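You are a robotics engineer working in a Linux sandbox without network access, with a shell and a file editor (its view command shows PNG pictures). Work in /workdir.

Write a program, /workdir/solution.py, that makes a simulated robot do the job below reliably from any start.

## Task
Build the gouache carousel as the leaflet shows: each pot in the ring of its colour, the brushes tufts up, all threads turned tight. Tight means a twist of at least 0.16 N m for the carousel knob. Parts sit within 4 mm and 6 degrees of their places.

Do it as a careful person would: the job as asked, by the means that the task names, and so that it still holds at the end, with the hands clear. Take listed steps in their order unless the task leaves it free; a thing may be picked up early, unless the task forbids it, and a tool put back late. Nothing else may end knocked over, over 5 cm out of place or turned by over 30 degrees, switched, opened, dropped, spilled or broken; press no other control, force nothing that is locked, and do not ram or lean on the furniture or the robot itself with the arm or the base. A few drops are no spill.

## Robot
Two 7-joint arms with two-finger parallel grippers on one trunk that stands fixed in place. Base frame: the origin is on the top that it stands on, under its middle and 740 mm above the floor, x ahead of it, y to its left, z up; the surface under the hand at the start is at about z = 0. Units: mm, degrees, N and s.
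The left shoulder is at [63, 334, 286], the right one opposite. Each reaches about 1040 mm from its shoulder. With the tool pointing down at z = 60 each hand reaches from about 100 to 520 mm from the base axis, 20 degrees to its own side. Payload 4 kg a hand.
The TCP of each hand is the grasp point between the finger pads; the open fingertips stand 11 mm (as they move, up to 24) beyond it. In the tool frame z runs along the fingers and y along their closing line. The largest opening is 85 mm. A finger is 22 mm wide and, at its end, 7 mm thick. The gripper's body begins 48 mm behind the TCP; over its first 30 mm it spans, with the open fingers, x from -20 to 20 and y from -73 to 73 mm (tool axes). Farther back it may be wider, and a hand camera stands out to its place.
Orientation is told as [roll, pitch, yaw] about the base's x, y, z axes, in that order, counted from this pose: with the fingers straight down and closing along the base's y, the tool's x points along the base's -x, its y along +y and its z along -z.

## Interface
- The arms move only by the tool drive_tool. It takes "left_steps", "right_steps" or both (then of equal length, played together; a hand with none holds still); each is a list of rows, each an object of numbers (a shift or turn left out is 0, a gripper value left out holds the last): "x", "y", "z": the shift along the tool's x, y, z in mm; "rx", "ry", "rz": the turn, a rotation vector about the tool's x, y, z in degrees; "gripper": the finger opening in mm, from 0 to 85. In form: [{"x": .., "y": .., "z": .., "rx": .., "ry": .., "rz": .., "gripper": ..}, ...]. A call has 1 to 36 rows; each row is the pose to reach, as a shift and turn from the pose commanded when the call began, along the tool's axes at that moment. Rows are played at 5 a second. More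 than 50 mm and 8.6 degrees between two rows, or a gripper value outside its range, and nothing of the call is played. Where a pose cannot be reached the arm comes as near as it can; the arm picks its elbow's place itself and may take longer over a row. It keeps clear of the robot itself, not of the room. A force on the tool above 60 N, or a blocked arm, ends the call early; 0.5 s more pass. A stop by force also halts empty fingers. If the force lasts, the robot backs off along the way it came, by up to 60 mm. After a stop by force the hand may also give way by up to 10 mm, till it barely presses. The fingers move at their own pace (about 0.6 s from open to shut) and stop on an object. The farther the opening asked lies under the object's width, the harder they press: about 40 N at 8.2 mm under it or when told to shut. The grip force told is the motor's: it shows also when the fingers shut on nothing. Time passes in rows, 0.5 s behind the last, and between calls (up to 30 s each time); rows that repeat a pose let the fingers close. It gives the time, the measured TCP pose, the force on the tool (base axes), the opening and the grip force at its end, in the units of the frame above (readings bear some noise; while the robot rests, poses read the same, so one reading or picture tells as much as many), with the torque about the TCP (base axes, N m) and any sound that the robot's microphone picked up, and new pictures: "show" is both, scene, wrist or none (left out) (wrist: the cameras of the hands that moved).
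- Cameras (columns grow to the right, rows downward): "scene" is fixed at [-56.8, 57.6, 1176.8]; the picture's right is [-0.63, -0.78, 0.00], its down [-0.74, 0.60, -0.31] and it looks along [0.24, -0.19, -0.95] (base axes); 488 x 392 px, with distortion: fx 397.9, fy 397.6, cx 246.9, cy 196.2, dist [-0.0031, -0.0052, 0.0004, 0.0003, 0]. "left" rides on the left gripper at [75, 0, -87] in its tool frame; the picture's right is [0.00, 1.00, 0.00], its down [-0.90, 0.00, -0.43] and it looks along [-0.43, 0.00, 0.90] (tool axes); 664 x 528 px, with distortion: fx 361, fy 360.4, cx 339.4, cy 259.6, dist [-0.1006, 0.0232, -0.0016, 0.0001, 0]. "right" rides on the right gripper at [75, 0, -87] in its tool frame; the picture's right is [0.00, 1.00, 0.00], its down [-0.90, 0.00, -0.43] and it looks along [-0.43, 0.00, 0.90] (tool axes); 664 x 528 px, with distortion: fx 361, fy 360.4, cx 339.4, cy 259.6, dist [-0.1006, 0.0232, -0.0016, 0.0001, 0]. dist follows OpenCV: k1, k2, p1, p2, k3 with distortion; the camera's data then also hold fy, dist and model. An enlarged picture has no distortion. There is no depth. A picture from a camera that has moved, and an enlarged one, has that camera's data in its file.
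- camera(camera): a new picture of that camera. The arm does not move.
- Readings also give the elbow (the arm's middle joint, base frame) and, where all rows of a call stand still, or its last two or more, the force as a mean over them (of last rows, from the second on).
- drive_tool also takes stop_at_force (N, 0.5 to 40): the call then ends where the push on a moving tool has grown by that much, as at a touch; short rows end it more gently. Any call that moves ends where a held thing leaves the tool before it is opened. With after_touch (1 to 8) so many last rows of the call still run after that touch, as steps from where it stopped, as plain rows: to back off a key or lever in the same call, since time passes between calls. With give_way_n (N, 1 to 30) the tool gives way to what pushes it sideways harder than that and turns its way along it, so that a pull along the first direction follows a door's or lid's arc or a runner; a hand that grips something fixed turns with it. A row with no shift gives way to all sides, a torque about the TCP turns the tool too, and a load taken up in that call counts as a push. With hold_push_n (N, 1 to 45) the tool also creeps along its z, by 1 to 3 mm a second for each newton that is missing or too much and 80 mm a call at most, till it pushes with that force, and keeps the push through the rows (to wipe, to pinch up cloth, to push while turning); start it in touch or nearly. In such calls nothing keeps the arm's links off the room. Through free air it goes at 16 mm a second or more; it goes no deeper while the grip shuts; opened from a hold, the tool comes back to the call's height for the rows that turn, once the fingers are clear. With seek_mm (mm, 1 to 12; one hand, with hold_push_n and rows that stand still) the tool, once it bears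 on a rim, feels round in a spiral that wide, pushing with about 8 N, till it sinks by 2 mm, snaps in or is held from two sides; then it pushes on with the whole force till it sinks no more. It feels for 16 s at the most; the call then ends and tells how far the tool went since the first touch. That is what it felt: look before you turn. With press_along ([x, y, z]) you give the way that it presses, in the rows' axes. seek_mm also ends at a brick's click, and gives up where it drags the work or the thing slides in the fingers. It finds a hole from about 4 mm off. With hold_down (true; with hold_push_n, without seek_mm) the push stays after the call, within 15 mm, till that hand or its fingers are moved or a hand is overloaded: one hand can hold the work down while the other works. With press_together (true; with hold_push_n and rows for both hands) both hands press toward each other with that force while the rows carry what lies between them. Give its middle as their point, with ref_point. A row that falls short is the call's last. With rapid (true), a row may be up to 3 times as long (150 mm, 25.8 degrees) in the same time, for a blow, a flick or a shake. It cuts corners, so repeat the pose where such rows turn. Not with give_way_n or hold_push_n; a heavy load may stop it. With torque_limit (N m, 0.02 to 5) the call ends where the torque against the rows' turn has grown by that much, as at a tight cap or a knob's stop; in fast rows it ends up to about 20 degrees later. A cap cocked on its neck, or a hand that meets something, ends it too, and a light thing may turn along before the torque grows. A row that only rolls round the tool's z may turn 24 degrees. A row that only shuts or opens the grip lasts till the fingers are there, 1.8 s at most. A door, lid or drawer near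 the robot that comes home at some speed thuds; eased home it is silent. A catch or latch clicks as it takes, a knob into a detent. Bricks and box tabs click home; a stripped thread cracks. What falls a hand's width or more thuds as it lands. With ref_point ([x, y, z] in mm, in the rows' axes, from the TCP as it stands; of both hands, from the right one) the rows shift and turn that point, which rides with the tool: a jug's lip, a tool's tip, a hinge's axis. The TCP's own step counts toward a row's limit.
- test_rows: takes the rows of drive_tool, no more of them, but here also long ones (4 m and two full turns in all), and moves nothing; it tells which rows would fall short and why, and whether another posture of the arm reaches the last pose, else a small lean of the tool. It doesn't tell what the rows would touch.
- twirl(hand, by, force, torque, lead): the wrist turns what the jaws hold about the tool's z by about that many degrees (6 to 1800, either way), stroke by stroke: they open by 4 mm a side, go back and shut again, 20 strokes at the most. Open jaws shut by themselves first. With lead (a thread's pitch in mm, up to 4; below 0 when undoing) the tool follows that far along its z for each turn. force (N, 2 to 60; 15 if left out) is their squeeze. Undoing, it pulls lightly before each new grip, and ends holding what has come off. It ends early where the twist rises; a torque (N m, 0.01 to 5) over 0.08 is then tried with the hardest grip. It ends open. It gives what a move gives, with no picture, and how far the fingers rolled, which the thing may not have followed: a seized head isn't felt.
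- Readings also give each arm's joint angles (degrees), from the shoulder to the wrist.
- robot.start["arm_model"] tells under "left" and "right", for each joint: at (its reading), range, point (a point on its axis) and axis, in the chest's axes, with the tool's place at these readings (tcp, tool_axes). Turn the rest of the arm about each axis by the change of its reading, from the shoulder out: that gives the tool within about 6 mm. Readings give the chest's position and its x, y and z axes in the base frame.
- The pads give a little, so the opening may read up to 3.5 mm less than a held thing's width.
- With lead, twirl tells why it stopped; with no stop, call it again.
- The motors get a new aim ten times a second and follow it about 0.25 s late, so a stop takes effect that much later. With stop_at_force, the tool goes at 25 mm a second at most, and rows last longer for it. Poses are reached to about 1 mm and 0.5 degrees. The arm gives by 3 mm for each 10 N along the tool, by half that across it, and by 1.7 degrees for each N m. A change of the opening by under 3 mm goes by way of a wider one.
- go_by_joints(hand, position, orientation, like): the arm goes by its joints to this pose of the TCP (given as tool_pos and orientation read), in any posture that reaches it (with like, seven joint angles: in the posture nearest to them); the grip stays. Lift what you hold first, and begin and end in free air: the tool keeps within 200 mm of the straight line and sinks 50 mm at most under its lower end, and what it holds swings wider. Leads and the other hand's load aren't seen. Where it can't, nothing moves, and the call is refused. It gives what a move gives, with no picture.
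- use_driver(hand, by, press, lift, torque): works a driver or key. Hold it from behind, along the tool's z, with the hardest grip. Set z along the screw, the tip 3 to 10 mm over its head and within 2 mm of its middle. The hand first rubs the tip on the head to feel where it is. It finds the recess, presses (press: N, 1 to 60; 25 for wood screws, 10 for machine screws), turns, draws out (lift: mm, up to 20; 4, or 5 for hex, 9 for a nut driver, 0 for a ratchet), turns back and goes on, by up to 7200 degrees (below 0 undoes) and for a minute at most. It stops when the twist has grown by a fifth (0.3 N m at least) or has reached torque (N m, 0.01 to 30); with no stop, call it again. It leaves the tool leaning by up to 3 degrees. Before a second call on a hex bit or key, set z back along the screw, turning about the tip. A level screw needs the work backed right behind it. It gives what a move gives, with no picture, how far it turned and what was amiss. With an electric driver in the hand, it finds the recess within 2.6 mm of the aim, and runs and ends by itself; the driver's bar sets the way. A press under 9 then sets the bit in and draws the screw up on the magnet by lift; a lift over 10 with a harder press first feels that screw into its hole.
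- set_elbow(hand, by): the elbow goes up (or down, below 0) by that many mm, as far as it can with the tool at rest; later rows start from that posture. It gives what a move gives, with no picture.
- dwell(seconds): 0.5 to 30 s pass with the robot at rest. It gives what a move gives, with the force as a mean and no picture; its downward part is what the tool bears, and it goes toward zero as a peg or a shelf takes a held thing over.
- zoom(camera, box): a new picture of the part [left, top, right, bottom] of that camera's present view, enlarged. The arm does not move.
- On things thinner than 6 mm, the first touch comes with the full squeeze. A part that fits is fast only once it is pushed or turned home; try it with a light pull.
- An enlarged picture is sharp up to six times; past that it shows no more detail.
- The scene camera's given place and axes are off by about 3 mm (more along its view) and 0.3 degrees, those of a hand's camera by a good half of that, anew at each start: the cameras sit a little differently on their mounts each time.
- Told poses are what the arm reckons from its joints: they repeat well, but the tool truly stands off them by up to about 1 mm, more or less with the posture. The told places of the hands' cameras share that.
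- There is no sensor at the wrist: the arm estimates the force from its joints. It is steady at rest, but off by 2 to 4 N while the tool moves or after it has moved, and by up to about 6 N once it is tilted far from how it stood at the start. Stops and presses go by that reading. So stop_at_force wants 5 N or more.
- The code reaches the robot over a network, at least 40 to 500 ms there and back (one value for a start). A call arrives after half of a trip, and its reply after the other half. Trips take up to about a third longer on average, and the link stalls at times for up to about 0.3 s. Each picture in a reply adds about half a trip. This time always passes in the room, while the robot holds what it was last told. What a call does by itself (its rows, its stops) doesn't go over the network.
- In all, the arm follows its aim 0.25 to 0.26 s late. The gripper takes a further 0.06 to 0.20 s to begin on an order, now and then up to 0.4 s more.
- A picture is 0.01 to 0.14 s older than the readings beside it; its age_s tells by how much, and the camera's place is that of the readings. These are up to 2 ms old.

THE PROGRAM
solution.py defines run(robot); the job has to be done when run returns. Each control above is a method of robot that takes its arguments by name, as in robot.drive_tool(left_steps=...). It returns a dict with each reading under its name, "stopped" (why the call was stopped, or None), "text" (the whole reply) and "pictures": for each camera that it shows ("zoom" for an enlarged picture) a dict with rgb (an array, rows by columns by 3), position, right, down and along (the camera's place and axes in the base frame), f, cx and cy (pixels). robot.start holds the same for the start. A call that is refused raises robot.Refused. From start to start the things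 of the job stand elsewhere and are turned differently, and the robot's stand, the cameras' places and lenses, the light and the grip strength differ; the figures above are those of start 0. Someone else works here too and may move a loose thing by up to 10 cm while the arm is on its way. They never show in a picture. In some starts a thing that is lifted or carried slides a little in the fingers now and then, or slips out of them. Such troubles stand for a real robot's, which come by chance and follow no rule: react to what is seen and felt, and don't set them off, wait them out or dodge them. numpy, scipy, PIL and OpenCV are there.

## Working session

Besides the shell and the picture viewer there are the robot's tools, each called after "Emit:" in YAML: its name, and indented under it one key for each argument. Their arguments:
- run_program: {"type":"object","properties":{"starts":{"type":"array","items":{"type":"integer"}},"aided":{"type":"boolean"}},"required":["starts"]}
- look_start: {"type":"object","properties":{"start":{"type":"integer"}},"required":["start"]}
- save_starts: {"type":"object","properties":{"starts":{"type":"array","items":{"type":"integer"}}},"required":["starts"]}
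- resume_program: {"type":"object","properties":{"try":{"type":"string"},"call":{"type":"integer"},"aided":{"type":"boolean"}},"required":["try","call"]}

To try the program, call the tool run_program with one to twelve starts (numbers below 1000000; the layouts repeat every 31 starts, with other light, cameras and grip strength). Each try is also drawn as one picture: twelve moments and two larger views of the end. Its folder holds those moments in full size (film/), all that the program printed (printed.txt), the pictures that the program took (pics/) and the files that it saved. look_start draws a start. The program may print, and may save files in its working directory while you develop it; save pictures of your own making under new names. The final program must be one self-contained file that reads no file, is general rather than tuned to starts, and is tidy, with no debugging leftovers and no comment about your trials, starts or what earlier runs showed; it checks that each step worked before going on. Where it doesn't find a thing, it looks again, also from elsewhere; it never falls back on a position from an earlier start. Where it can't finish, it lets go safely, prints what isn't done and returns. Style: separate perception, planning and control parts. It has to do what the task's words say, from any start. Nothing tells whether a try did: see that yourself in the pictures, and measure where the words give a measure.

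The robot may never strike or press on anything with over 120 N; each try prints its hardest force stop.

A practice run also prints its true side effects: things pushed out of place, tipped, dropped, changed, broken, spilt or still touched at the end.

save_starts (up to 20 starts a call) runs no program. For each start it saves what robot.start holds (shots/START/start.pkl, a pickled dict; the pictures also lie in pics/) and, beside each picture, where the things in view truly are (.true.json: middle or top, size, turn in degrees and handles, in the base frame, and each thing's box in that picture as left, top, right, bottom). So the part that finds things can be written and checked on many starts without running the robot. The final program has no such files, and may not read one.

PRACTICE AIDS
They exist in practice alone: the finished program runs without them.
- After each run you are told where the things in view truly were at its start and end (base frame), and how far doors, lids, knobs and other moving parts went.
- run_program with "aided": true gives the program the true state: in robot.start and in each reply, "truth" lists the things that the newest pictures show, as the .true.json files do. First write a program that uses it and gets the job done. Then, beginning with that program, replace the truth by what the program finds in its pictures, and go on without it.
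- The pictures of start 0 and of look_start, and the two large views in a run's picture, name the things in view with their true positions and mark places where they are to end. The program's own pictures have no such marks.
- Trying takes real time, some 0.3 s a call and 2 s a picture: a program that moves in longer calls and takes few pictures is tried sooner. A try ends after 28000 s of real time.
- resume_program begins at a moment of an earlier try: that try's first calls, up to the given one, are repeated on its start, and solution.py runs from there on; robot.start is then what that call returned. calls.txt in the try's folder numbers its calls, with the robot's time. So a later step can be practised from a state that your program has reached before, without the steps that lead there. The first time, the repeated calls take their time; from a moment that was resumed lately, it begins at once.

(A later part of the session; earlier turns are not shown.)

```bash
cd /workdir && sed -n 275,412p src/3_planning.py
```

```text
        first, last = (np.hypot(*(point - centre)[:2]) for point in (start, end))
        if min(first, last) < 20 or max(first, last) < WHEEL_RADIUS:
            return
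        shorter = (ends - begins + 180) % 360 - 180
        for sweep in (shorter, shorter - math.copysign(360, shorter)):
            lead, trail = (np.degrees(np.arccos(min(wide / far, 1))) if far > wide else 25.0 for far in (first, last))
            arc = abs(sweep) - lead - trail
            angles = begins + np.sign(sweep) * (lead + np.linspace(0, arc, 2 + int(arc / 60))) if arc > 0 else np.zeros(0)
            corners = np.vstack([start, centre + wide * heading(angles[:1] if arc < 12 else angles), end])[:, :2]
            places = np.vstack([np.linspace(a, b, 2 + int(np.linalg.norm(b - a) / 260))[1:] for a, b in zip(corners, corners[1:])])
            shares = np.cumsum(np.linalg.norm(np.diff(np.vstack([start[:2], places]), axis=0), axis=1))
            shares, places = shares[:-1] / shares[-1], places[:-1]
            axes = hand.arm.forward(hand.joints + shares[:, None] * (goal - hand.joints))[0].R
            for rise in (0, 25, 60):
                levels = start[2] + shares * (end[2] - start[2]) + rise
                vias, spare = hand.arm.inverse(Pose(np.column_stack([places, levels]) - axes @ middle, axes))
                if (spare > 1).all():
                    yield [*vias, goal]

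    def hops(self, hand, a, b):
        """Splits a joint move until the tool stays near the chord of each piece."""
        places = hand.arm.forward(np.linspace(a, b, 15))[0].p
        stray = capsule_distance(places, [(*places[0], *places[-1], 0)]).max()
        sink = min(places[0, 2], places[-1, 2]) - places[:, 2].min()
        if stray < 130 and sink < 30 and np.abs(b - a).max() < 170:
            return [b]
        return self.hops(hand, a, (a + b) / 2) + self.hops(hand, (a + b) / 2, b)

    def rests(self, hand, postures, margin):
        """Postures, nearest first, in which this arm keeps clear of the other one's given postures.

        The list is None if it is clear of them where it stands."""
        other = hand.partner
        swept = np.vstack([np.linspace(a, b, 2 + int(np.abs(b - a).max() / 8)) for a, b in zip(postures, postures[1:])])
        centres, radii = self.room.body(other, swept, other.opening, other.load)

        def clear(joints):
            return (capsule_distance(centres, self.room.arm_capsules(hand, joints)) - radii).min() > margin

        if clear(hand.joints):
            return None
        return list(itertools.islice(filter(clear, self.high_postures(hand)), 4))

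    def high_postures(self, hand):
        """Free postures with the hand well above the table, nearest first."""
        bearing, reach, level = (a.ravel() for a in np.meshgrid(np.arange(-75, 76, 15.0), [270, 380, 520], [330, 450, 560]))
        poses = Pose(hand.arm.shoulder * [1, 1, 0] + reach[:, None] * heading(bearing) + level[:, None] * UP,
                     tool_axes(bearing, 10.0))
        joints, gap = self.rate(hand, [poses], hand.opening, load=hand.load)
        joints = joints[gap > 25]
        return joints[np.argsort(np.abs(joints - hand.joints)[:, :6].sum(1))]

    def viewpoints(self, hand, target, distance, slants=(0, 12, 25, 36, 46), shun=(), alone=True):
        """Tool poses from which the hand's camera sees the target, as (cost, hand, pose), best first.

        The slant is that of the line of sight, which should not come from near the eyes to be shunned."""
        yaw, slant, far = (a.ravel() for a in np.meshgrid(
            np.arange(0, 360, 20.0), sorted({s * sign for s in slants for sign in (-1, 1)}), [1.0, 1.25, 0.85, 1.6]))
        aim = CAMERA_SLANT - 11.0
        axes = tool_axes(yaw, aim + slant)
        sight = axes @ turn(Y, -aim)[:, 2]
        eyes = target - (far * distance)[:, None] * sight
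        poses = Pose(eyes - axes @ CAMERA_MOUNT.p, axes)
        joints, gap = self.rate(hand, [poses], hand.opening, load=hand.load, alone=alone)
        cost = np.abs(slant) + 60 * np.abs(far - 1) + 0.3 * np.abs(joints - hand.joints).max(1)
        for eye in shun:
            cost += 3 * np.maximum(45 - angle_between(eye - target, -sight), 0)
        good = np.flatnonzero((gap > self.TRAVEL_GAP + 6) & self.room.in_sight(hand, eyes, target))
        return [(cost[i], hand, poses[i]) for i in good[np.argsort(cost[good])]]

    def calibration_poses(self, hand, centre):
        """Poses over the centre at two heights, with the hand turned one way and the other way round."""
        yaws = np.arange(0, 360, 15.0)
        high, low = (Pose(np.tile(centre + level * UP, (len(yaws), 1)), tool_axes(yaws)) for level in (290.0, 135.0))
        joints, gap = self.rate(hand, [high, low], hand.opening, alone=True)
        half = len(yaws) // 2
        roll = np.abs(joints[:, 6])
        cost = np.where(np.minimum(gap, np.roll(gap, half)) > self.TRAVEL_GAP,
                        np.maximum(roll, np.roll(roll, half)) + 0.2 * np.abs(joints[:, 6] - hand.joints[6]), np.inf)
        if not np.isfinite(cost.min()):
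            raise NoWay(f"the {hand.side} hand does not get over the base")
        first = cost.argmin()
        second = (first + half) % len(yaws)
        return [high[first], low[first], low[second], high[second]]


# A way to hold a part. The lean is the tool's tilt when the part is upright; the pads
# take it by its axis at the station, which lies off their middle and back from their tips.
Grip = namedtuple("Grip", "cost lean station off back")
# One pick and place: the tool's poses at both ends, the part's pose at the goal, the openings.
Transfer = namedtuple("Transfer", "cost hand thing pick opening place goal seat")


def backed(tools, by):
    """Tool poses moved up by so much, as nearly as that goes without a shift along the closing line."""
    closing = tools.R[..., 1]
    return tools.shifted(by * unit(UP - closing * closing[..., 2:]))


@contextlib.contextmanager
def supposing(poses):
    """Gives things other poses (None to take them away) for a while."""
    real = {thing: thing.pose for thing in poses}
    try:
        for thing, pose in poses.items():
            thing.pose = pose
        yield
    finally:
        for thing, pose in real.items():
            thing.pose = pose


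class Transfers:
    """Chooses the hand, the grip and the turn of the wrist that bring a part to a goal."""

    STATIONS = {"pot": [34.0, 20.0, 8.0], "cup": [32.0, 20.0, 8.0], "knob": [28.0, 21.0], "bearing": [9.0, 5.0],
                "wheel": [44.0], "brush": [88.0, 70.0, 108.0, 124.0, 50.0, 141.0, 30.0, 14.0]}
    BITES = [(0, 0, 12), (3, 0, 7.5), (8, 0, 5), (12, 5, 5), (12, -5, 5), (20, 8, 2.5), (20, -8, 2.5), (24, 0, 2.5)]
    LOOK_RISE, NEAR_RISE = 105.0, 36.0

    def __init__(self, room, paths):
        self.room, self.paths, self.world = room, paths, room.world
        self.failed = []

    @staticmethod
    def width(thing):
        return 2 * (HUB_RADIUS if thing.kind == "wheel" else thing.radius)

    @staticmethod
    def hover_rise(thing, seat):
        """How high above its goal a part is held for the last look."""
        if seat is None:
            return 60.0
        return {"bearing": 100.0, "wheel": 85.0, "knob": 55.0, "brush": 62.0}.get(thing.kind, 70.0)

    def mouth(self, thing, seat):
        """How high above its goal a part can first touch its seat."""
        if seat is None:
```

```bash
cd /workdir && cat src/4_control.py
```

```text
# =============================================================================
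# Control
# =============================================================================

REST_AXES = np.diag([-1.0, 1.0, -1.0])


class Hand:
    """One arm with its gripper and camera: its newest readings and its moves."""

    TOUCH, TWIST_ASKED = 6.0, 0.3

    def __init__(self, robot, side):
        self.robot, self.side = robot, side
        self.arm = Kinematics(robot.start, side)
        self.mount = CAMERA_MOUNT
        self.load = None
        self.grip = 0.0
        self.partner = None
        self.read(robot.start)

    def read(self, reply):
        axes = Rotation.from_euler("xyz", reply[f"{self.side}_orientation"], degrees=True).as_matrix()
        self.pose = Pose(reply[f"{self.side}_tool_pos"], axes @ REST_AXES)
        self.joints = np.array(reply[f"{self.side}_joint angles"], float)
        self.opening = float(np.clip(reply[f"{self.side}_grip_width"], 0, FULL_OPENING))
        self.squeezing = reply[f"{self.side}_grip_force"] > 5
        self.force = np.array(reply[f"{self.side}_force"], float)
        self.torque = np.array(reply[f"{self.side}_ft_torque"], float)

    @property
    def carried(self):
        """The held thing where it is now."""
        thing, hold = self.load
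        return thing.at(self.pose @ hold)

    def call(self, control, **arguments):
        try:
            reply = getattr(self.robot, control)(**arguments)
        except self.robot.Refused as refusal:
            raise NoWay(f"{control} was refused: {refusal}") from refusal
        before = self.pose.p
        self.read(reply)
        self.partner.read(reply)
        if self.load is not None and self.opening < self.grip - 3:
            thing, back = self.load[0], before - self.pose.p
            thing.last_seen, self.load = self.carried.middle + unit(back) * min(np.linalg.norm(back) / 2, 80), None
            raise Slipped(f"the {thing.name} slipped out of the fingers")
        return reply

    def drive(self, rows, **options):
        return self.call("drive_tool", **{f"{self.side}_steps": rows}, **options)

    def rows_to(self, pose, step):
        shift = self.pose.R.T @ (pose.p - self.pose.p)
        twist = Rotation.from_matrix(self.pose.R.T @ pose.R).as_rotvec(degrees=True)
        count = max(1, math.ceil(max(np.linalg.norm(shift) / step, np.linalg.norm(twist) / 7)))
        rows = [dict(zip(("x", "y", "z", "rx", "ry", "rz"), (np.r_[shift, twist] * share).tolist()))
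                for share in np.linspace(0, 1, min(count, 34) + 1)[1:]]
        return rows + rows[-1:]

    def move(self, pose, step=25.0):
        """Moves the tool straight through free air."""
        stopped = self.drive(self.rows_to(pose, step))["stopped"]
        if stopped or np.linalg.norm(self.pose.p - pose.p) > 4:
            raise Trouble(f"the {self.side} hand stopped short: {stopped}")

    def feel(self, pose, step=5.0, force=TOUCH):
        """Moves the tool straight and slowly till it touches something; gives how far short it stopped."""
        way = unit(pose.p - self.pose.p)
        self.drive(self.rows_to(pose, step), stop_at_force=force)
        return (pose.p - self.pose.p) @ way

    def hop(self, joints, pose=None):
        """One straight joint move to the posture, whose tool pose may be given exactly; if refused, in pieces."""
        pose = pose or self.arm.forward(joints)[0]
        angles = Rotation.from_matrix(pose.R @ REST_AXES.T).as_euler("xyz", degrees=True)
        try:
            stopped = self.call("go_by_joints", hand=self.side, position=pose.p.tolist(),
                                orientation=angles.tolist(), like=joints.tolist())["stopped"]
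        except NoWay:
            for posture in np.linspace(self.joints, joints, 2 + int(np.abs(joints - self.joints).max() / 20))[1:-1]:
                self.move(self.arm.forward(posture)[0])
            return self.move(pose)
        if stopped:
            raise Trouble(f"the {self.side} arm stopped short: {stopped}")

    def set_opening(self, opening):
        if abs(opening - self.opening) > 1:
            self.drive([{"gripper": float(np.clip(opening, 0, FULL_OPENING))}] * 2)

    def take(self, thing, width):
        """Shuts the fingers on a thing of this width, which the hand then holds."""
        self.drive([{"gripper": max(width - 10.0, 0.0)}] * 3)
        if not width - 5 < self.opening < width + 2.5:
            raise Trouble(f"the fingers shut to {self.opening:.0f} mm on the {thing.name}")
        self.load, self.grip = (thing, Transfers.expected_hold(thing, self.pose)), self.opening

    def let_go(self, opening):
        thing = self.load[0]
        thing.pose, self.load = self.carried.pose, None
        self.set_opening(opening)

    def twirl(self, by):
        """Turns the knob between the fingers on its thread; tells whether its twist ended that."""
        reply = self.call("twirl", hand=self.side, by=by, force=20.0, torque=self.TWIST_ASKED, lead=math.copysign(THREAD_PITCH, by))
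        self.call("dwell", seconds=3.0)
        return "twist" in (reply["stopped"] or "")

    def twist(self):
        """The twist (N m) with which the knob between the fingers resists a small further turn."""
        opening, rest = self.opening, self.torque
        self.drive([{"gripper": 0.0}] * 3)
        self.drive([{"rz": 3.0}] * 3)
        twist = (rest - self.torque) @ self.pose.axis
        self.set_opening(opening)
        return twist

    def picture(self):
        return self.drive([{"z": 0.0}], show="wrist")["pictures"][self.side]


class Arms:
    """Takes the hands through the room, each arm keeping out of the other's way."""

    def __init__(self, robot, world):
        self.left, self.right = self.hands = [Hand(robot, side) for side in ("left", "right")]
        self.left.partner, self.right.partner = self.right, self.left
        self.room = Room(self.hands, world)
        self.paths = Paths(self.room)

    def make_way(self, hand, postures):
        """Moves the other arm aside if it is near any of these postures of the hand's arm."""
        other = hand.partner
        for margin in (60.0, 30.0, Room.ARM_GAP):
            rests = self.paths.rests(other, postures, margin)
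            if rests is None:
                return
            for rest in rests:
                try:
                    route = self.paths.route(other, rest)
                except NoWay:
                    continue
                for posture in route:
                    other.hop(posture)
                return
        raise NoWay(f"the {other.side} arm cannot make way")

    def travel(self, hand, pose, then=()):
        """Takes the tool to the pose, with room to go on to the further poses."""
        goal, spare = hand.arm.inverse(pose)
        if spare < 0:
            raise NoWay(f"the {hand.side} arm does not reach there")
        route = self.paths.route(hand, goal, alone=True)
        self.make_way(hand, [hand.joints, *route, *(hand.arm.inverse(further)[0] for further in then)])
        for posture in route[:-1]:
            hand.hop(posture)
        hand.hop(goal, pose)

    def lift(self, hand):
        """Takes a hand up from among the parts, letting go of whatever it pinches without knowing."""
        if hand.load is None and hand.squeezing:
            hand.set_opening(hand.opening + 10)
        for _ in range(3):
            centres, radii = self.room.body(hand, hand.joints, hand.opening, hand.load)
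            if (np.minimum(self.room.part_distance(centres), centres[:, 2]) - radii).min() < 20:
                hand.move(backed(hand.pose, 35.0), step=15.0)

    def park(self, hand, shun):
        """Takes a hand high up and away from a place."""
        for posture in self.paths.high_postures(hand)[:40]:
            if np.hypot(*(hand.arm.forward(posture)[0].p - shun)[:2]) > 240:
                with contextlib.suppress(NoWay):
                    for via in self.paths.route(hand, posture):
                        hand.hop(via)
                    return

    def look(self, hand):
        picture = hand.picture()
        return View(picture, hand.pose, hand.mount, self.room.blockers(hand))

    def look_at(self, target, distance, shun=()):
        """A view of the target by whichever empty hand gets it best."""
        for hand in self.hands:
            if hand.load is None and self.room.clearance(hand, hand.joints[None], FULL_OPENING)[0] > 5:
                hand.set_opening(FULL_OPENING)
        options = [option for hand in self.hands if hand.load is None
                   for option in self.paths.viewpoints(hand, target, distance, shun=shun)[:5]]
        for _, hand, pose in sorted(options, key=lambda option: option[0]):
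            try:
                self.travel(hand, pose)
            except NoWay:
                continue
            return self.look(hand)
        raise NoWay("no camera gets a view of that place")
```

```bash
cd /workdir && cat src/5_job.py
```

```text
# =============================================================================
# The job
# =============================================================================


class Scout:
    """Takes the pictures from which the room and the parts become known."""

    # Side, then bearing and reach from that shoulder, height, tilt, and whether a picture is taken.
    SURVEY = [("left", 5, 340, 350, -8, True), ("left", 5, 390, 370, 25, True),
              ("right", -50, 330, 350, -8, True), ("right", 0, 340, 350, -8, True), ("right", 0, 390, 370, 25, True),
              ("right", 40, 470, 370, 22, True), ("right", 55, 360, 350, -12, True), ("right", -20, 330, 350, 0, False),
              ("left", -50, 370, 350, -10, True), ("left", -35, 470, 370, 22, True)]
    SEARCH_VIEWS = 20

    def __init__(self, arms, world):
        self.arms, self.world, self.room = arms, world, arms.room
        self.first_views = []

    def survey(self):
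        """Looks over the whole table from high up, and finds the furniture and the parts."""
        for hand in self.arms.hands:
            hand.move(hand.pose.raised(max(0.0, 350 - hand.pose.p[2])))
        aside = 2.0 * len(self.first_views)
        for side, bearing, reach, level, tilt, pictured in self.SURVEY:
            hand = getattr(self.arms, side)
            place = hand.arm.shoulder * [1, 1, 0] + reach * heading(bearing) + level * UP
            with contextlib.suppress(NoWay):
                self.arms.travel(hand, Pose(place, tool_axes(bearing + aside, tilt)))
                if pictured:
                    self.first_views.append(self.arms.look(hand))
        room = self.room
        room.far_wall, room.left_wall, room.leaflet = find_furniture(self.first_views)
        corner = np.array([room.far_wall, room.left_wall])
        self.world.table = np.array([corner - [TABLE_DEPTH, TABLE_LENGTH], corner])
        for view in self.first_views:
            view.cover(room.leaflet_balls())
        self.world.update(self.first_views)
        return True

    def glance(self, target, distance, shun=()):
        """A view of the target, with all that it shows brought up to date."""
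        view = self.arms.look_at(target, distance, shun)
        if self.world.wheel.seat is not None and self.world.rings_shown(view) > 4:
            with contextlib.suppress(Trouble):
                self.world.track(view)
        self.world.update([view], target)
        return view

    def search(self, thing):
        """Looks at the places where a thing may be, likeliest first, until it is found."""
        world = self.world
        if thing.pose is not None:
            return
        places = Sheet(*world.table, 25.0).points + 20 * UP
        chance = np.where(self.room.leaflet_distance(places) > 0, 1.0, 0.0)
        hunches = []
        if thing.lost:
            chance *= 0.01 + np.exp(-np.linalg.norm((places - thing.last_seen)[..., :2], axis=-1) / 80)
            hunches = [thing.at(world.seat_pose(seat)).middle for seat in world.free_seats(thing)] + [thing.last_seen * [1, 1, 0] + 30 * UP]
            hunches = [place for place in hunches if np.hypot(*(place - thing.last_seen)[:2]) < 120]
        else:
            for view in self.first_views:
                chance *= 1 - 0.97 * view.covers(places)
        eyes, examined = [], []
        for _ in range(self.SEARCH_VIEWS):
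            target = places[np.unravel_index(cv2.GaussianBlur(chance, (0, 0), 1.5).argmax(), chance.shape)]
            try:
                view = self.glance(target, 320.0, eyes)
            except NoWay:
                chance *= np.where(np.linalg.norm(places - target, axis=-1) < 90, 0.05, 1.0)
                continue
            for place in [*Clues(view, world, thing).suspects(thing)[:2], *hunches]:
                if thing.pose is None and sum(np.linalg.norm(place - old) < 30 for old in examined) < 2:
                    examined.append(place)
                    self.examine(thing, place)
            if thing.pose is not None:
                return
            hunches = []
            eyes.append(view.pose.p)
            chance *= 1 - 0.8 * view.covers(places)
        raise Impasse(f"the {thing.name} was not found")

    def examine(self, thing, place):
        """Looks at a place from several sides until it is clear whether and how the thing lies there."""
        clues = []
        for doubt in (np.inf, np.inf, 0.1, 0.06, 0.0):
            try:
                view = self.glance(place, 170.0 + max(thing.radius, 0.5 * thing.height), [clue.view.pose.p for clue in clues])
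            except NoWay:
                return
            if thing.pose is not None:
                return
            clues.append(Clues(view, self.world, thing))
            pose, merit, lead = self.world.recognise(clues, thing, place)
            if merit < 0.5:
                return
            if merit > 0.7 and lead > doubt:
                return self.world.accept(clues, thing, pose)
            place = thing.at(pose).middle

    def inspect(self):
        """Looks the carousel over; a part that cannot be seen in its seat is lost."""
        views = []
        for thing in self.world.parts:
            if thing.seat in SEATS and not any(self.world.looks_seated(view, thing) for view in views):
                for count in range(2):
                    views.append(self.glance(thing.middle, 260.0, [view.pose.p for view in views[len(views) - count:]]))
                    if self.world.looks_seated(views[-1], thing):
                        break
                else:
                    print(f"The {thing.name} does not show in its seat")
                    thing.lose()

    def calibrate(self, hand):
        """Finds how the camera sits on the hand, from views of the base at two heights and two turns."""
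        base = self.world.base
        self.search(base)
        views = []
        for pose in self.arms.paths.calibration_poses(hand, base.pose.p):
            self.arms.travel(hand, pose)
            views.append(self.arms.look(hand))
        guess = base.at(base.pose)
        support = fit(views, guess, [6, 6, 0, 0, 0, 0], others=self.world.known(but=base),
                      reaches=(6, 4, 2.5, 1.2, 0.8, 0.6), mount_spread=[1.5, 1.5, 3, 0.25, 0.25, 0.25])
        if support < 0.4:
            base.lose()
            raise Trouble("the base was not seen clearly")
        base.pose, hand.mount = guess.pose, views[0].tool.inverse() @ views[0].pose
        self.world.update(views, base.pose.p)
        return True


class Builder:
    """Builds the carousel in the leaflet's order."""

    ATTEMPTS = 10

    def __init__(self, robot):
        self.world = world = World()
        self.arms = Arms(robot, world)
        self.room = self.arms.room
        self.scout = Scout(self.arms, world)
        self.transfers = Transfers(self.room, self.arms.paths)
        self.steps = [[world.bearing], [world.wheel], [world.knob], world.cups, *([pot] for pot in world.pots), world.brushes]
        self.tight = False
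        self.missing = set()

    def build(self):
        world = self.world
        self.persist(self.scout.survey)
        for hand in self.arms.hands:
            self.persist(self.scout.calibrate, hand)
        for step in self.steps[:3]:
            self.persist(self.install, step)
        self.persist(self.tighten)
        for _ in range(3):
            self.fill_wheel()
            self.persist(self.inspect)
            if not self.undone():
                return

    def fill_wheel(self):
        """Works on the first step that is not done, again and again; one that will not work is left out."""
        steps = self.steps[3:]
        for _ in range(2 * len(self.world.parts)):
            step = next((step for step in steps if any(thing.seat is None for thing in step)), None)
            if step is None:
                return
            try:
                self.persist(self.install, step)
            except Trouble as trouble:
                print(f"Going on without the {step[0].name}: {trouble}")
                steps.remove(step)

    def persist(self, step, *arguments):
        """Tries a step until it tells that it is done."""
        troubled = False
        for _ in range(self.ATTEMPTS):
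            try:
                if troubled or any(hand.load for hand in self.arms.hands):
                    self.recover()
                if step(*arguments):
                    return
                troubled = False
            except Impasse:
                raise
            except Trouble as trouble:
                print(f"Trouble: {trouble}")
                troubled = True
        raise Trouble("a step failed again and again")

    def recover(self):
        """Gets both hands empty and up."""
        for hand in self.arms.hands:
            self.arms.lift(hand)
            if hand.load is not None:
                self.put_down(hand)
                if self.world.bearing.seat is not None:
                    self.world.track(self.arms.look_at(self.world.base.middle, 330.0))

    def put_down(self, hand):
        """Puts the held thing on a free place of the table."""
        thing = hand.load[0]
        rests = self.transfers.resting_poses(thing, thing.last_seen)
        for drop, rest in itertools.product((0.0, 7.0, 15.0), rests):
            with contextlib.suppress(NoWay):
                self.place(hand, rest.raised(drop), None, hand.pose)
                thing.pose = rest
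                return
        raise NoWay(f"there is no place to put the {thing.name} down")

    def inspect(self):
        self.scout.inspect()
        return True

    def find_all(self, needed):
        """Searches for every part whose place is unknown, since the hands must not run into one."""
        for thing in [self.world.base, *needed, *self.world.parts]:
            if thing in needed or thing not in self.missing:
                try:
                    self.scout.search(thing)
                except Impasse:
                    self.missing.add(thing)
        if all(thing.pose is None for thing in needed):
            raise Impasse(f"the {needed[0].name} was not found")

    def install(self, things):
        """Brings one of the things into a seat, or a step nearer to that; tells whether one is in."""
        loose = [thing for thing in things if thing.seat is None]
        if not loose:
            return True
        for second_look in (False, True):
            self.find_all(loose)
            if any(thing.seat is not None for thing in loose):
                return True
            try:
                transfer = self.transfers.choose([thing for thing in loose if thing.pose is not None])
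                break
            except NoWay as trouble:
                if second_look:
                    raise Impasse(trouble) from trouble
                for thing in loose:
                    thing.lose()
        print(f"The {transfer.hand.side} hand takes the {transfer.thing.name} to: {transfer.seat or 'a free place'}")
        self.transfers.failed.append(transfer)
        self.pick(transfer)
        self.place(transfer.hand, transfer.goal, transfer.seat, transfer.place)
        self.transfers.failed.clear()
        return transfer.seat is not None

    def pick(self, transfer):
        hand, thing, pick = transfer.hand, transfer.thing, transfer.pick
        high, near = Transfers.LOOK_RISE, Transfers.NEAR_RISE
        hand.set_opening(transfer.opening)
        self.arms.travel(hand, backed(pick, high), then=[pick])
        for rise in (high, near):
            if rise == near:
                hand.move(backed(pick, near))
            before = thing.pose
            self.world.refine(self.arms.look(hand), thing, whole=rise == high)
            pick = self.transfers.follow(transfer, pick, before)
        try:
            if hand.feel(pick) > 2.5:
                raise Trouble(f"the fingers met something on their way to the {thing.name}")
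            hand.take(thing, self.transfers.width(thing))
        finally:
            thing.lose()
        if hand.feel(backed(pick, 20.0), force=25.0) > 3:
            hand.let_go(transfer.opening)
            thing.lose()
            raise Trouble(f"the {thing.name} is caught on something")
        hand.move(backed(pick, high))

    def measure_hold(self, hand, view):
        """Measures how the held thing sits in the fingers; tells whether it was seen clearly."""
        thing, hold = hand.load
        hold, support = fit_in_hand(view, thing, hold)
        if support > 0.3:
            hand.load = (thing, hold)
        return support > 0.3

    def place(self, hand, goal, seat, tool):
        """Sets the held thing down at the goal, with the tool turned about as given.

        If it meets a rim, further tries step aside along the one way in which the camera judges poorly."""
        thing = hand.load[0]
        hover, mouth = Transfers.hover_rise(thing, seat), self.transfers.mouth(thing, seat)
        tool, release = self.transfers.placement(hand, goal, seat, tool)
        self.arms.travel(hand, tool.raised(hover), then=self.transfers.working_poses(tool, seat))
        for sidestep in (0, 0, 3.5, -3.5, 7, -7):
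            for rise in (mouth + 12, mouth + 3):
                view = self.arms.look(hand)
                if not self.measure_hold(hand, view) and seat is not None:
                    raise Trouble(f"the {thing.name} was not seen clearly in the hand")
                if seat is not None:
                    if thing.kind != "wheel":
                        self.world.track(view, [hand.carried])
                    goal = self.transfers.goal(thing, seat)
                tool, release = self.transfers.placement(hand, goal, seat, tool)
                tool = tool.shifted(sidestep * np.cross(tool.R[:, 1], UP))
                hand.move(tool.raised(rise), step=15.0)
            short = hand.feel(tool, step=2.0)
            if short < (10 if seat == "on the thread" else 2.5) or seat is None:
                break
            print(f"Trouble: the {thing.name} stopped {short:.1f} mm short of its place")
            hand.move(tool.raised(mouth + 15), step=10.0)
        else:
            raise Trouble(f"the {thing.name} does not go into its place")
        if seat == "on the thread":
            return self.screw(hand, tool)
        hand.let_go(release)
        thing.seat = seat
        if thing.kind != "wheel":
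            thing.pose = goal
        self.world.reseat()
        hand.move(hand.pose.shifted(-45 * hand.pose.axis) if seat in TUBES else hand.pose.raised(hover), step=15.0)
        if short >= 2.5 or seat is not None and not self.confirm(hand, thing):
            thing.lose()
            raise Trouble(f"the {thing.name} does not stand as it should")

    def confirm(self, hand, thing):
        """Whether the hand's camera, or else a second look, shows the thing in its seat."""
        view = self.arms.look(hand)
        with contextlib.suppress(Trouble):
            self.world.track(view)
        return self.world.looks_seated(view, thing) or self.world.looks_seated(self.scout.glance(thing.middle, 220.0), thing)

    def screw(self, hand, tool):
        """Turns the knob between the fingers down; the tool pose is that for the knob fully down."""
        knob = self.world.knob
        hand.load, knob.seat = None, "on the thread"
        self.world.reseat()
        twist = 0.0
        for _ in range(6):
            resisted = hand.twirl(1800.0)
            hand.move(tool)
            twist = hand.twist() if resisted else 0.0
            if twist > 1.25 * TIGHT_TWIST:
                break
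        hand.move(tool.raised(Transfers.hover_rise(knob, knob.seat)))
        self.tight = twist > 1.25 * TIGHT_TWIST and self.confirm(hand, knob)
        print(f"The knob resists with {twist:.2f} N m and is {'' if self.tight else 'not yet '}down tight")

    def tighten(self):
        """Unless the knob is down tight, backs it off by a turn, as for a crossed thread, and turns it down anew."""
        knob = self.world.knob
        if self.tight:
            return True
        if knob.seat is None:
            return self.install([knob]) and self.tight
        transfer = self.transfers.plan(knob, knob.pose, knob.seat)
        if transfer is None:
            raise NoWay("no hand gets at the knob")
        hand, tool = transfer.hand, transfer.place
        hand.set_opening(self.transfers.width(knob) + 18)
        self.arms.travel(hand, tool.raised(Transfers.hover_rise(knob, knob.seat)), then=self.transfers.working_poses(tool, knob.seat))
        if not self.world.knob_on_spindle(self.arms.look(hand)):
            knob.lose()
            raise Trouble("the knob is not on the spindle")
        hand.feel(tool)
        hand.twirl(-360.0)
        self.screw(hand, tool)
        return self.tight

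    def undone(self):
        """What is still to do, in words."""
        world = self.world
        left = [f"the {thing.name} is not in its place" for thing in world.parts if thing.seat is None and thing is not world.base]
        return left + ["the knob is not tight"] * (not self.tight)

    def finish(self):
        """Leaves the hands empty and clear of the work, and tells how it stands."""
        for hand in self.arms.hands:
            with contextlib.suppress(Trouble):
                self.persist(lambda: self.recover() or True)
            with contextlib.suppress(Trouble):
                if hand.load is not None:
                    hand.feel(hand.pose.raised(-hand.carried.lowest))
                    hand.let_go(hand.opening + 10)
                    self.arms.lift(hand)
                if self.world.base.pose is not None:
                    self.arms.park(hand, self.world.base.pose.p)
        print("Not done: " + "; ".join(self.undone()) if self.undone() else "The carousel is built.")


def run(robot):
    builder = Builder(robot)
    try:
        builder.build()
    except Trouble as trouble:
        print(f"Giving up: {trouble}")
    finally:
        builder.finish()
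```

```bash
cd /workdir && sed -n 1,390p src/2_perception.py
```

```text
# =============================================================================
# Perception
# =============================================================================

GAMMA = 2.2


class View:
    """One picture with its camera, and the pixels that the robot itself covers."""

    def __init__(self, picture, tool, mount, blockers):
        self.tool, self.pose = tool, tool @ mount
        self.focal = np.array([picture["f"], picture.get("fy", picture["f"])])
        self.centre = np.array([picture["cx"], picture["cy"]])
        self.dist = np.array(picture.get("dist", np.zeros(5)), float)
        self.rgb = cv2.GaussianBlur(np.asarray(picture["rgb"], np.float32), (0, 0), 0.7)
        self.tone = np.log(self.rgb + 0.25 * np.median(self.rgb) + 4)
        self.linear = cv2.GaussianBlur((np.float32(picture["rgb"]) / np.median(self.rgb + 1)) ** GAMMA, (0, 0), 0.7)
        self.size = np.array(self.rgb.shape[1::-1])
        grid = np.stack(np.meshgrid(*(np.arange(1.5, n, 4) for n in self.size)), -1)
        self.coarse_rays = self.rays(grid)
        self.range = np.full(grid.shape[:2], np.inf, np.float32)
        self.coarse_rgb = self.sample(self.rgb, grid)
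        self.coarse_places = self.pose.p + self.coarse_rays * self.pose.p[2] / np.maximum(-self.coarse_rays[..., 2:], 1e-3)
        self.cover(blockers)
        self.find_table(self.coarse_places, self.coarse_rgb)

    def find_table(self, places, colours):
        """Picks out the wood of the table, which tells the colour of the light."""
        red, green, blue = np.moveaxis(np.log(colours + 2), -1, 0)
        warmth = red - blue
        wooden = (self.clear & (np.abs(places[..., 0] - 320) < 360) & (np.abs(places[..., 1]) < 700)
                  & (np.abs(warmth - 0.6) < 0.4) & (np.abs(red - green - 0.38 * warmth) < 0.09) & (colours[..., 0] < 250))
        if wooden.sum() < 50:
            wooden = np.ones_like(wooden)
        wooden &= warmth > np.percentile(warmth[wooden], 60) - 0.2
        self.wood_places, self.wood_colours = places[wooden], colours[wooden]

    def light(self, point=None):
        """By how much each channel is brighter than in the model's light, near a point or overall."""
        colours = self.wood_colours
        if point is not None:
            distance = np.linalg.norm(self.wood_places[:, :2] - point[:2], axis=1)
            colours = colours[distance < max(75, np.percentile(distance, 3))]
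        return np.median(colours, 0) / WOOD

    def cover(self, balls):
        """Notes the pixels in which these balls (x, y, z, radius) lie, and how far off they are."""
        to = balls[:, :3] - self.pose.p
        tangent2 = (to ** 2).sum(1) - balls[:, 3] ** 2
        ahead = (to @ self.pose.axis > 0) & (tangent2 > 400)
        cones = (to[ahead] / np.sqrt(tangent2[ahead, None])).astype(np.float32)
        near = np.float32(np.linalg.norm(to, axis=1) - balls[:, 3])[ahead]
        ranges = np.where(self.coarse_rays.astype(np.float32) @ cones.T < 1, np.inf, near)
        self.range = np.minimum(self.range, ranges.min(-1, initial=np.inf))

    @property
    def clear(self):
        return np.isinf(self.range)

    def rays(self, pixels):
        lens = np.array([[self.focal[0], 0, self.centre[0]], [0, self.focal[1], self.centre[1]], [0, 0, 1]])
        flat = cv2.undistortPoints(np.reshape(pixels, (-1, 1, 2)).astype(float), lens, self.dist)
        flat = flat.reshape(np.shape(pixels))
        return unit(np.concatenate([flat, np.ones_like(flat[..., :1])], -1)) @ self.pose.R.T

    def project(self, points):
        """Pixels of the points; those behind or far beside the camera land outside the picture."""
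        local = (points - self.pose.p) @ self.pose.R
        x, y = (local[..., i] / np.maximum(local[..., 2], 1.0) for i in (0, 1))
        r2 = np.minimum(x * x + y * y, 3.0)
        k1, k2, p1, p2, k3 = self.dist
        gain = 1 + r2 * (k1 + r2 * (k2 + r2 * k3))
        bent = np.stack([x * gain + 2 * p1 * x * y + p2 * (r2 + 2 * x * x),
                         y * gain + 2 * p2 * x * y + p1 * (r2 + 2 * y * y)], -1)
        return np.where(((local[..., 2] > 1) & (r2 < 3))[..., None], bent * self.focal + self.centre, -999.0)

    def shows(self, pixels, distance=np.inf):
        """Which of the pixels lie in the picture and are not covered within this distance."""
        inside = ((pixels > 1) & (pixels < self.size - 2)).all(-1)
        column, row = (np.clip(pixels[..., i], 0, self.size[i] - 1).astype(int) // 4 for i in (0, 1))
        return inside & (self.range[row, column] >= distance)

    def covers(self, points):
        """How well the picture shows each of the points, from 0 to 1."""
        return self.shows(self.project(points)) * np.clip(steepness(self, points) / 0.25, 0, 1)

    def sample(self, image, pixels):
        maps = np.reshape(pixels, (-1, pixels.shape[-2], 2)).astype(np.float32)
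        return cv2.remap(image, maps, None, cv2.INTER_LINEAR, borderMode=cv2.BORDER_REPLICATE).reshape(
            pixels.shape[:-1] + image.shape[2:])

    def colours(self, points):
        """The colours at those of the points that the picture shows."""
        pixels = self.project(np.reshape(points, (-1, 3)))
        return self.sample(self.rgb, pixels)[self.shows(pixels)]


class Sheet:
    """A level grid over the table, on which pictures are laid out as seen from straight above."""

    def __init__(self, low, high, step):
        self.step = step
        self.xs, self.ys = (np.arange(a, b, step) for a, b in zip(low, high))
        self.points = np.stack([*np.meshgrid(self.xs, self.ys, indexing="ij"),
                                np.zeros((len(self.xs), len(self.ys)))], -1).astype(np.float32)

    def lay(self, view, image, level):
        """The image on the plane at that level, and where the picture shows the plane."""
        pixels = view.project(self.points + level * UP)
        return view.sample(image, pixels), view.shows(pixels)

    def peaks(self, score, least, apart):
        """Places (x, y, 0) and values of the score's local maxima, best first."""
        width = 2 * int(apart / self.step) + 1
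        top = (score >= cv2.dilate(score, np.ones((width, width), np.uint8))) & (score > least)
        order = np.argsort(-score[top])
        return self.points[top][order].astype(float), score[top][order]


def steepness(view, points):
    """How much a view counts at these points: less from afar and at a slant."""
    to = view.pose.p - points
    distance = np.linalg.norm(to, axis=-1)
    return (np.maximum(to[..., 2], 0) / distance) ** 4 * 300 / np.maximum(distance, 200)


def roundness(views, sheet, level, radius):
    """For each cell, the share of a circle round it that runs along edges in the pictures."""
    reach = int(radius / sheet.step) + 4
    offset = np.arange(-reach, reach + 1)[:, None] + 1j * np.arange(-reach, reach + 1)
    ring = np.exp(-0.5 * ((np.abs(offset) - radius / sheet.step) / 0.7) ** 2)
    ring /= ring.sum()
    phase = np.exp(2j * np.angle(offset))
    total, weight = 0.0, 0.02
    for view in views:
        tone, shown = sheet.lay(view, view.tone, level)
        shown = cv2.erode(shown.astype(np.float32), np.ones((3, 3)))
        gx, gy = (cv2.Sobel(tone, cv2.CV_32F, *order) / 8 for order in ((0, 1), (1, 0)))
        xx, yy, xy = ((a * b).sum(-1) for a, b in ((gx, gx), (gy, gy), (gx, gy)))
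        gain = shown / (xx + yy + 0.04 ** 2)
        along = sum(cv2.filter2D(field * gain, -1, ring * part, borderType=cv2.BORDER_CONSTANT)
                    for field, part in ((xx - yy, phase.real), (2 * xy, phase.imag)))
        share = cv2.filter2D(shown, -1, ring, borderType=cv2.BORDER_CONSTANT)
        counts = steepness(view, sheet.points + level * UP) * np.clip(2.5 * share - 1.5, 0, 1)
        total = total + counts * along / np.maximum(share, 0.5)
        weight = weight + counts
    return (total / weight).astype(np.float32)


def outline(kind, eye):
    """Points on the edges of a part that the eye (in the part's frame) can see, and their tangents."""
    points, tangents = [], []
    for x, y, radius, z, sort in CIRCLES[kind]:
        count = int(np.clip(2.4 * radius, 16, 150))
        out = heading(np.arange(count) * 360.0 / count)
        on = np.array([x, y, z]) + radius * out
        facing, above = (out * unit(eye - on)).sum(1), eye[2] > z
        seen = {"rim": (facing < 0.5) == above if above else facing > 0.05,
                "top": facing < 0.03 if above else facing > 0.05,
                "foot": facing > 0.2 if above else facing < 0,
                "sole": facing > 0.7 if above else facing < 0,
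                "crown": (facing > 0.7) != above if abs(eye[2] - z) < 0.6 * math.hypot(*eye[:2]) else facing > 1,
                "band": facing > 0.2, "mouth": (facing > -0.03) & above}[sort]
        points.append(on[seen])
        tangents.append(np.cross(UP, out[seen]))
    aside = math.hypot(eye[0], eye[1])
    for r0, z0, r1, z1 in WALLS.get(kind, ()):
        if aside > max(1.5 * r0, 0.3 * abs(eye[2] - z0)):
            for out in heading(azimuth(eye) + np.array([-1, 1]) * math.degrees(math.acos(r0 / aside))):
                a, b = r0 * out + z0 * UP, r1 * out + z1 * UP
                points.append(np.linspace(a, b, 2 + int((z1 - z0) / 2.5)))
                tangents.append(np.broadcast_to(unit(b - a), points[-1].shape))
    return np.vstack(points), np.vstack(tangents)


def screened(points, eye, things, owner=None):
    """Which of the points a part hides from the eye. The points' owner hides none that lie in it."""
    out = np.zeros(len(points), bool)
    for thing in things:
        back = thing.pose.inverse()
        x, y, radius, low, high = np.array(SOLIDS[thing.kind], float).T
        local = back.apply(points)
        ray = back.apply(eye) - local
        dx, dy, z = local[:, :1] - x, local[:, 1:2] - y, local[:, 2:]
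        climb = np.where(np.abs(ray[:, 2:]) < 1e-6, 1e-6, ray[:, 2:])
        enter, leave = np.sort([(low - z) / climb, (high - z) / climb], 0).clip(0, 1)
        nearest = -(dx * ray[:, :1] + dy * ray[:, 1:2]) / np.maximum((ray[:, :2] ** 2).sum(1), 1e-6)[:, None]
        share = np.clip(nearest, enter, leave)
        crosses = (leave > enter) & (np.hypot(dx + share * ray[:, :1], dy + share * ray[:, 1:2]) < radius + 1)
        sunk = high - 2.5 if thing is not owner else low - 1.5
        inside = (np.hypot(dx, dy) < radius + 1.5) & (z > sunk) & (z < high + 1.5)
        out |= (crosses & ~inside).any(1)
    return out


def match_edges(view, thing, others, reach):
    """Looks for the picture's edges up to reach mm from the thing's outline.

    Gives the outline's points, how each moves across its edge in the picture (pixels for
    each mm), how far off the edge lies (pixels) and how clear it is (0 to 1)."""
    eye = view.pose.p
    points, tangents = outline(thing.kind, thing.pose.inverse().apply(eye))
    points, tangents = thing.pose.apply(points), tangents @ thing.pose.R.T
    pixels = view.project(points)
    normals = unit(view.project(points + 0.1 * tangents) - pixels)[:, ::-1] * [1, -1]
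    scale = view.focal[0] / np.linalg.norm(thing.middle - eye)
    window = max(reach * scale, 1.5)
    steps = np.arange(-math.ceil(2 * window) - 2, math.ceil(2 * window) + 3) / 2
    lines = pixels[:, None] + steps[:, None] * normals[:, None]
    keep = view.shows(lines[:, [0, len(steps) // 2, -1]], np.linalg.norm(points - eye, axis=1)[:, None] + 60).all(1)
    keep &= ~screened(points, eye, [thing, *others], thing)
    points, pixels, normals, lines = points[keep], pixels[keep], normals[keep], lines[keep]
    if not len(points):
        return points, points, np.zeros(0), np.zeros(0)
    profile = view.sample(view.linear, lines)
    slope, contrast = (np.linalg.norm(a[:, 2:] - a[:, :-2], axis=2) for a in (profile, profile ** (0.5 / GAMMA)))
    peak = (slope[:, 1:-1] >= slope[:, 2:]) & (slope[:, 1:-1] >= slope[:, :-2])
    merit = peak * contrast[:, 1:-1] ** 2 / (contrast[:, 1:-1] ** 2 + 0.03 ** 2)
    best = (merit * np.exp(-0.5 * (steps[2:-2] / window) ** 2)).argmax(1)
    rows = np.arange(len(points))
    before, at, after = (slope[rows, best + i] for i in range(3))
    offsets = steps[2:-2][best] + 0.25 * (after - before) / np.maximum(2 * at - before - after, abs(after - before) + 1e-9)
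    rates = np.stack([((view.project(points + 0.1 * e) - pixels) * normals).sum(1) / 0.1 for e in np.eye(3)], 1)
    return points, rates, offsets, merit[rows, best]


def fit(views, thing, spread, axes=np.eye(3), others=(), reaches=(4, 2.5, 1.2, 0.8), mount_spread=None):
    """Moves the thing's pose onto the edges in the views; gives the share of its outline that is borne out.

    The spread tells how far it may be off: shifts along the axes, then turns about them.
    With mount_spread the camera's own place on the hand is corrected too."""
    spread = np.r_[spread, np.zeros(6) if mount_spread is None else mount_spread] * np.tile(np.repeat([1, np.pi / 180], 3), 2)
    moved, support = np.zeros(12), 0.0
    for reach in reaches:
        rows, offsets, clarity, slack = [], [], [], []
        pivot = thing.middle
        for view in views:
            points, rates, offset, clear = match_edges(view, thing, others, reach)
            camera = view.pose
            rows.append(np.hstack([rates @ axes, np.cross(points - pivot, rates) @ axes,
                                   -rates @ camera.R, -np.cross(points - camera.p, rates) @ camera.R]) * spread)
            offsets.append(offset)
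            clarity.append(clear)
            slack.append(np.maximum(0.5, 0.3 * reach * np.linalg.norm(rates, axis=1)))
        rows, offsets, clarity, slack = (np.concatenate(a) for a in (rows, offsets, clarity, slack))
        if len(rows) < 12:
            return 0.0
        step = np.zeros(12)
        for ease in (3, 2, 1, 1, 1):
            weights = clarity / (1 + ((offsets - rows @ step) / (ease * slack)) ** 2) ** 2 / (2 * slack) ** 2
            step = np.linalg.solve((rows.T * weights) @ rows + np.eye(12), (rows.T * weights) @ offsets - moved)
        moved += step
        support = np.mean(clarity * (np.abs(offsets - rows @ step) < 2 * slack))
        shift, twist, camera_shift, camera_twist = (step * spread).reshape(4, 3)
        R = Rotation.from_rotvec(axes @ twist).as_matrix()
        thing.pose = Pose(pivot + axes @ shift + R @ (thing.pose.p - pivot), R @ thing.pose.R)
        for view in views:
            view.pose = view.pose @ Pose(camera_shift, Rotation.from_rotvec(camera_twist).as_matrix())
    return support


def disc(inner, outer, count=40):
    """Points spread evenly over a level ring or disc round the origin."""
    share = (np.arange(count) + 0.5) / count
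    return np.sqrt(inner ** 2 + (outer ** 2 - inner ** 2) * share)[:, None] * heading(np.arange(count) * 137.508)


def paint_misfit(colours, name, shade=0.11, matt=20):
    """How badly each colour fits a paint, allowing for glare and for so much more or less light."""
    glare = np.array([0, 0.004, 0.01, 0.02, 0.035, 0.055, 0.08, 0.12, 0.18, 0.28])
    expected = np.log(np.power(PAINTS[name], GAMMA) + glare[:, None] * np.power(PAINTS["white"], GAMMA)) / GAMMA
    off = np.log(np.asarray(colours) + 1)[..., None, :] - expected
    weights = np.exp(2 * expected) / (np.exp(2 * expected) + 70.0 ** 2)
    brighter = (off * weights).sum(-1) / weights.sum(-1)
    tint = ((off - brighter[..., None]) ** 2 * weights).sum(-1)
    return (tint / 0.045 ** 2 + 3 * np.log1p((brighter / shade) ** 2 / 3) + matt * glare).min(-1)


def colour_misfits(views, points, names, shade=0.11):
    """How badly the colour at these points fits each of the paints, over all views that show them."""
    total, weight = np.full(len(names), 1e-2), 1e-4
    for view in views:
        colours = view.colours(points)
        if len(colours) > 0.7 * len(points):
            middle = points.mean(0)
            colour, counts = np.median(colours, 0) / view.light(middle), steepness(view, middle)
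            total += counts * np.minimum([paint_misfit(colour, name, shade) for name in names], 40)
            weight += counts
    return total / weight


def find_furniture(views):
    """The far wall's x, the left wall's y and the leaflet's (front, right, left), from where the wood ends."""
    sheet = Sheet((0, -800), (900, 1000), 5.0)
    wood, weight = 0.0, 1e-6
    for view in views:
        colours, shown = sheet.lay(view, view.rgb, 0.0)
        colours = colours / view.light() / WOOD + 0.02
        counts = shown * steepness(view, sheet.points)
        wood = wood + counts * np.clip(1.25 + np.log(colours[..., 0] / colours[..., 2]) / 0.25, 0, 1)
        weight = weight + counts
    wood, seen = wood / weight, weight > 0.003

    def drop(axis):
        """How much more wood lies just before each cell than just beyond it."""
        before, beyond = (sum(np.roll(wood, sign * k, axis) for k in range(1, 6)) / 5 for sign in (1, -1))
        return (before - beyond) * np.roll(seen, 5, axis) * np.roll(seen, -5, axis)

    ahead, span = drop(0), int(LEAFLET_WIDTH / sheet.step)
    edge = cv2.blur(ahead, (span, 1), borderType=cv2.BORDER_CONSTANT) * (sheet.xs > 300)[:, None]
    if edge.max() < 0.35:
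        raise Trouble("the leaflet was not seen")
    nearest = np.argmax(edge.max(1) > 0.6 * edge.max())
    i, j = np.unravel_index(edge[:nearest + 8].argmax(), edge.shape)
    front, right, left = sheet.xs[i], sheet.ys[j] - LEAFLET_WIDTH / 2, sheet.ys[j] + LEAFLET_WIDTH / 2
    far = np.where(sheet.xs > front + LEAFLET_DEPTH, ahead[:, sheet.ys > left].sum(1), 0)
    side = np.where(sheet.ys > left + 2 * WHEEL_RADIUS, drop(1)[sheet.xs > 150].sum(0), 0)
    return sheet.xs[far.argmax()], sheet.ys[side.argmax()], (front, right - 15, left + 15)


def wheel_turn(views, centre):
    """How a level wheel with its foot at centre is turned, by the colours of its rings."""
    angles = np.arange(0, 360, 2.0)
    band = disc(18, 20.5, 24) + 19 * UP
    misfit = np.zeros((len(RING_COLOURS), len(angles)))
    for view in views:
        pixels = view.project(centre + 106 * heading(angles)[:, None] + band)
        colours, shown = view.sample(view.rgb, pixels) / view.light(centre), view.shows(pixels)
        for i, name in enumerate(RING_COLOURS):
            merit = np.exp(-paint_misfit(colours, name, 0.25) / 10)
            misfit[i] -= steepness(view, centre) * np.roll((shown * merit).mean(1), -15 * i)
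    return angles[misfit.sum(0).argmin()]


def brush_guesses(views, sheet, level):
    """Poses of brushes that lie level at this height, best first: a green handle, then a brown tuft."""
    green, brown, weight = 0.0, 0.0, 0.01
    for view in views:
        colours, shown = sheet.lay(view, view.rgb, level)
        r, g, b = np.moveaxis(np.log(colours / view.light() + 3), -1, 0)
        counts = shown * steepness(view, sheet.points)
        green = green + counts * np.clip((g - r - 0.05) / 0.25, 0, 1) * np.clip((g - b + 0.05) / 0.1, 0, 1)
        brown = brown + counts * np.clip((r - g - 0.28) / 0.2, 0, 1)
        weight = weight + counts
    green, brown = (np.float32(a / weight) for a in (green, brown))
    cells = np.argwhere(green > 0.35)[:8000]
    if not len(cells):
        return []

    def mean(image, angle, stations, sides=(0,)):
        offsets = [(s - BRUSH_HANDLE / 2) * heading(angle) + t * heading(angle + 90) for s in stations for t in sides]
        spots = (cells[:, None] + np.array(offsets)[:, :2] / sheet.step)[..., ::-1]
        return cv2.remap(image, np.float32(spots), None, cv2.INTER_LINEAR).mean(1)

    angles, handle = np.arange(0, 360, 2.0), np.linspace(2, BRUSH_HANDLE - 2, 20)
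    scores = np.array([mean(green, a, handle, (-1.5, 1.5)) - mean(green, a, handle[::2], (-10, 10))
                       - 0.3 * mean(green, a, (-10, -4, 130, 136)) + 0.25 * mean(brown, a, (155, 160, 165, 170))
                       for a in angles])
    guesses = []
    for i in np.argsort(-scores.max(0)):
        centre, axis = sheet.points[tuple(cells[i])] + level * UP, heading(angles[scores[:, i].argmax()])
        if scores[:, i].max() > 0.45 and all(np.linalg.norm(np.cross(centre - g.p, g.axis)) > 12 for g in guesses):
            guesses.append(Pose(centre - BRUSH_HANDLE / 2 * axis, swing(UP, axis)))
    return guesses


def over_rack(views, pose):
    """Whether the white plate of the rack, rather than wood, lies under a brush."""
    for side in (-1, 1):
        strip = [pose.p * [1, 1, 0] + s * pose.axis + side * t * np.cross(UP, pose.axis) + RACK_PLATE * UP
                 for s in range(45, 110, 8) for t in (12, 16)]
        colours = np.vstack([view.colours(np.array(strip)) / view.light() / WOOD for view in views])
        if len(colours) > 10 and np.median(colours[:, 2] / (colours[:, 0] + 0.01)) > 1.28:
            return True
    return False


def fit_on_table(views, thing, others=()):
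    """Fits a thing that rests on a level surface: it can only have slid or turned about the vertical."""
    turns = thing.kind == "wheel" or not thing.upright
    return fit(views, thing, [5, 5, 0, 0, 0, 4 * turns], others=others)


def fit_in_hand(view, thing, hold):
    """The held thing's pose in the hand, which may have slid or turned between the pads, and its support."""
    held = view.tool @ hold
    spins = (0, 3, -3, 6, -6, 10, -10, 14, -14) if thing.kind == "wheel" else (0,)
    spread = [3, 1, 4, 1, 4, 3] if thing.kind == "wheel" else [3, 0.5, 4, 0.3, {"brush": 0.7, "knob": 1.5}.get(thing.kind, 4), 0.3]
    best = (0.0, hold)
```

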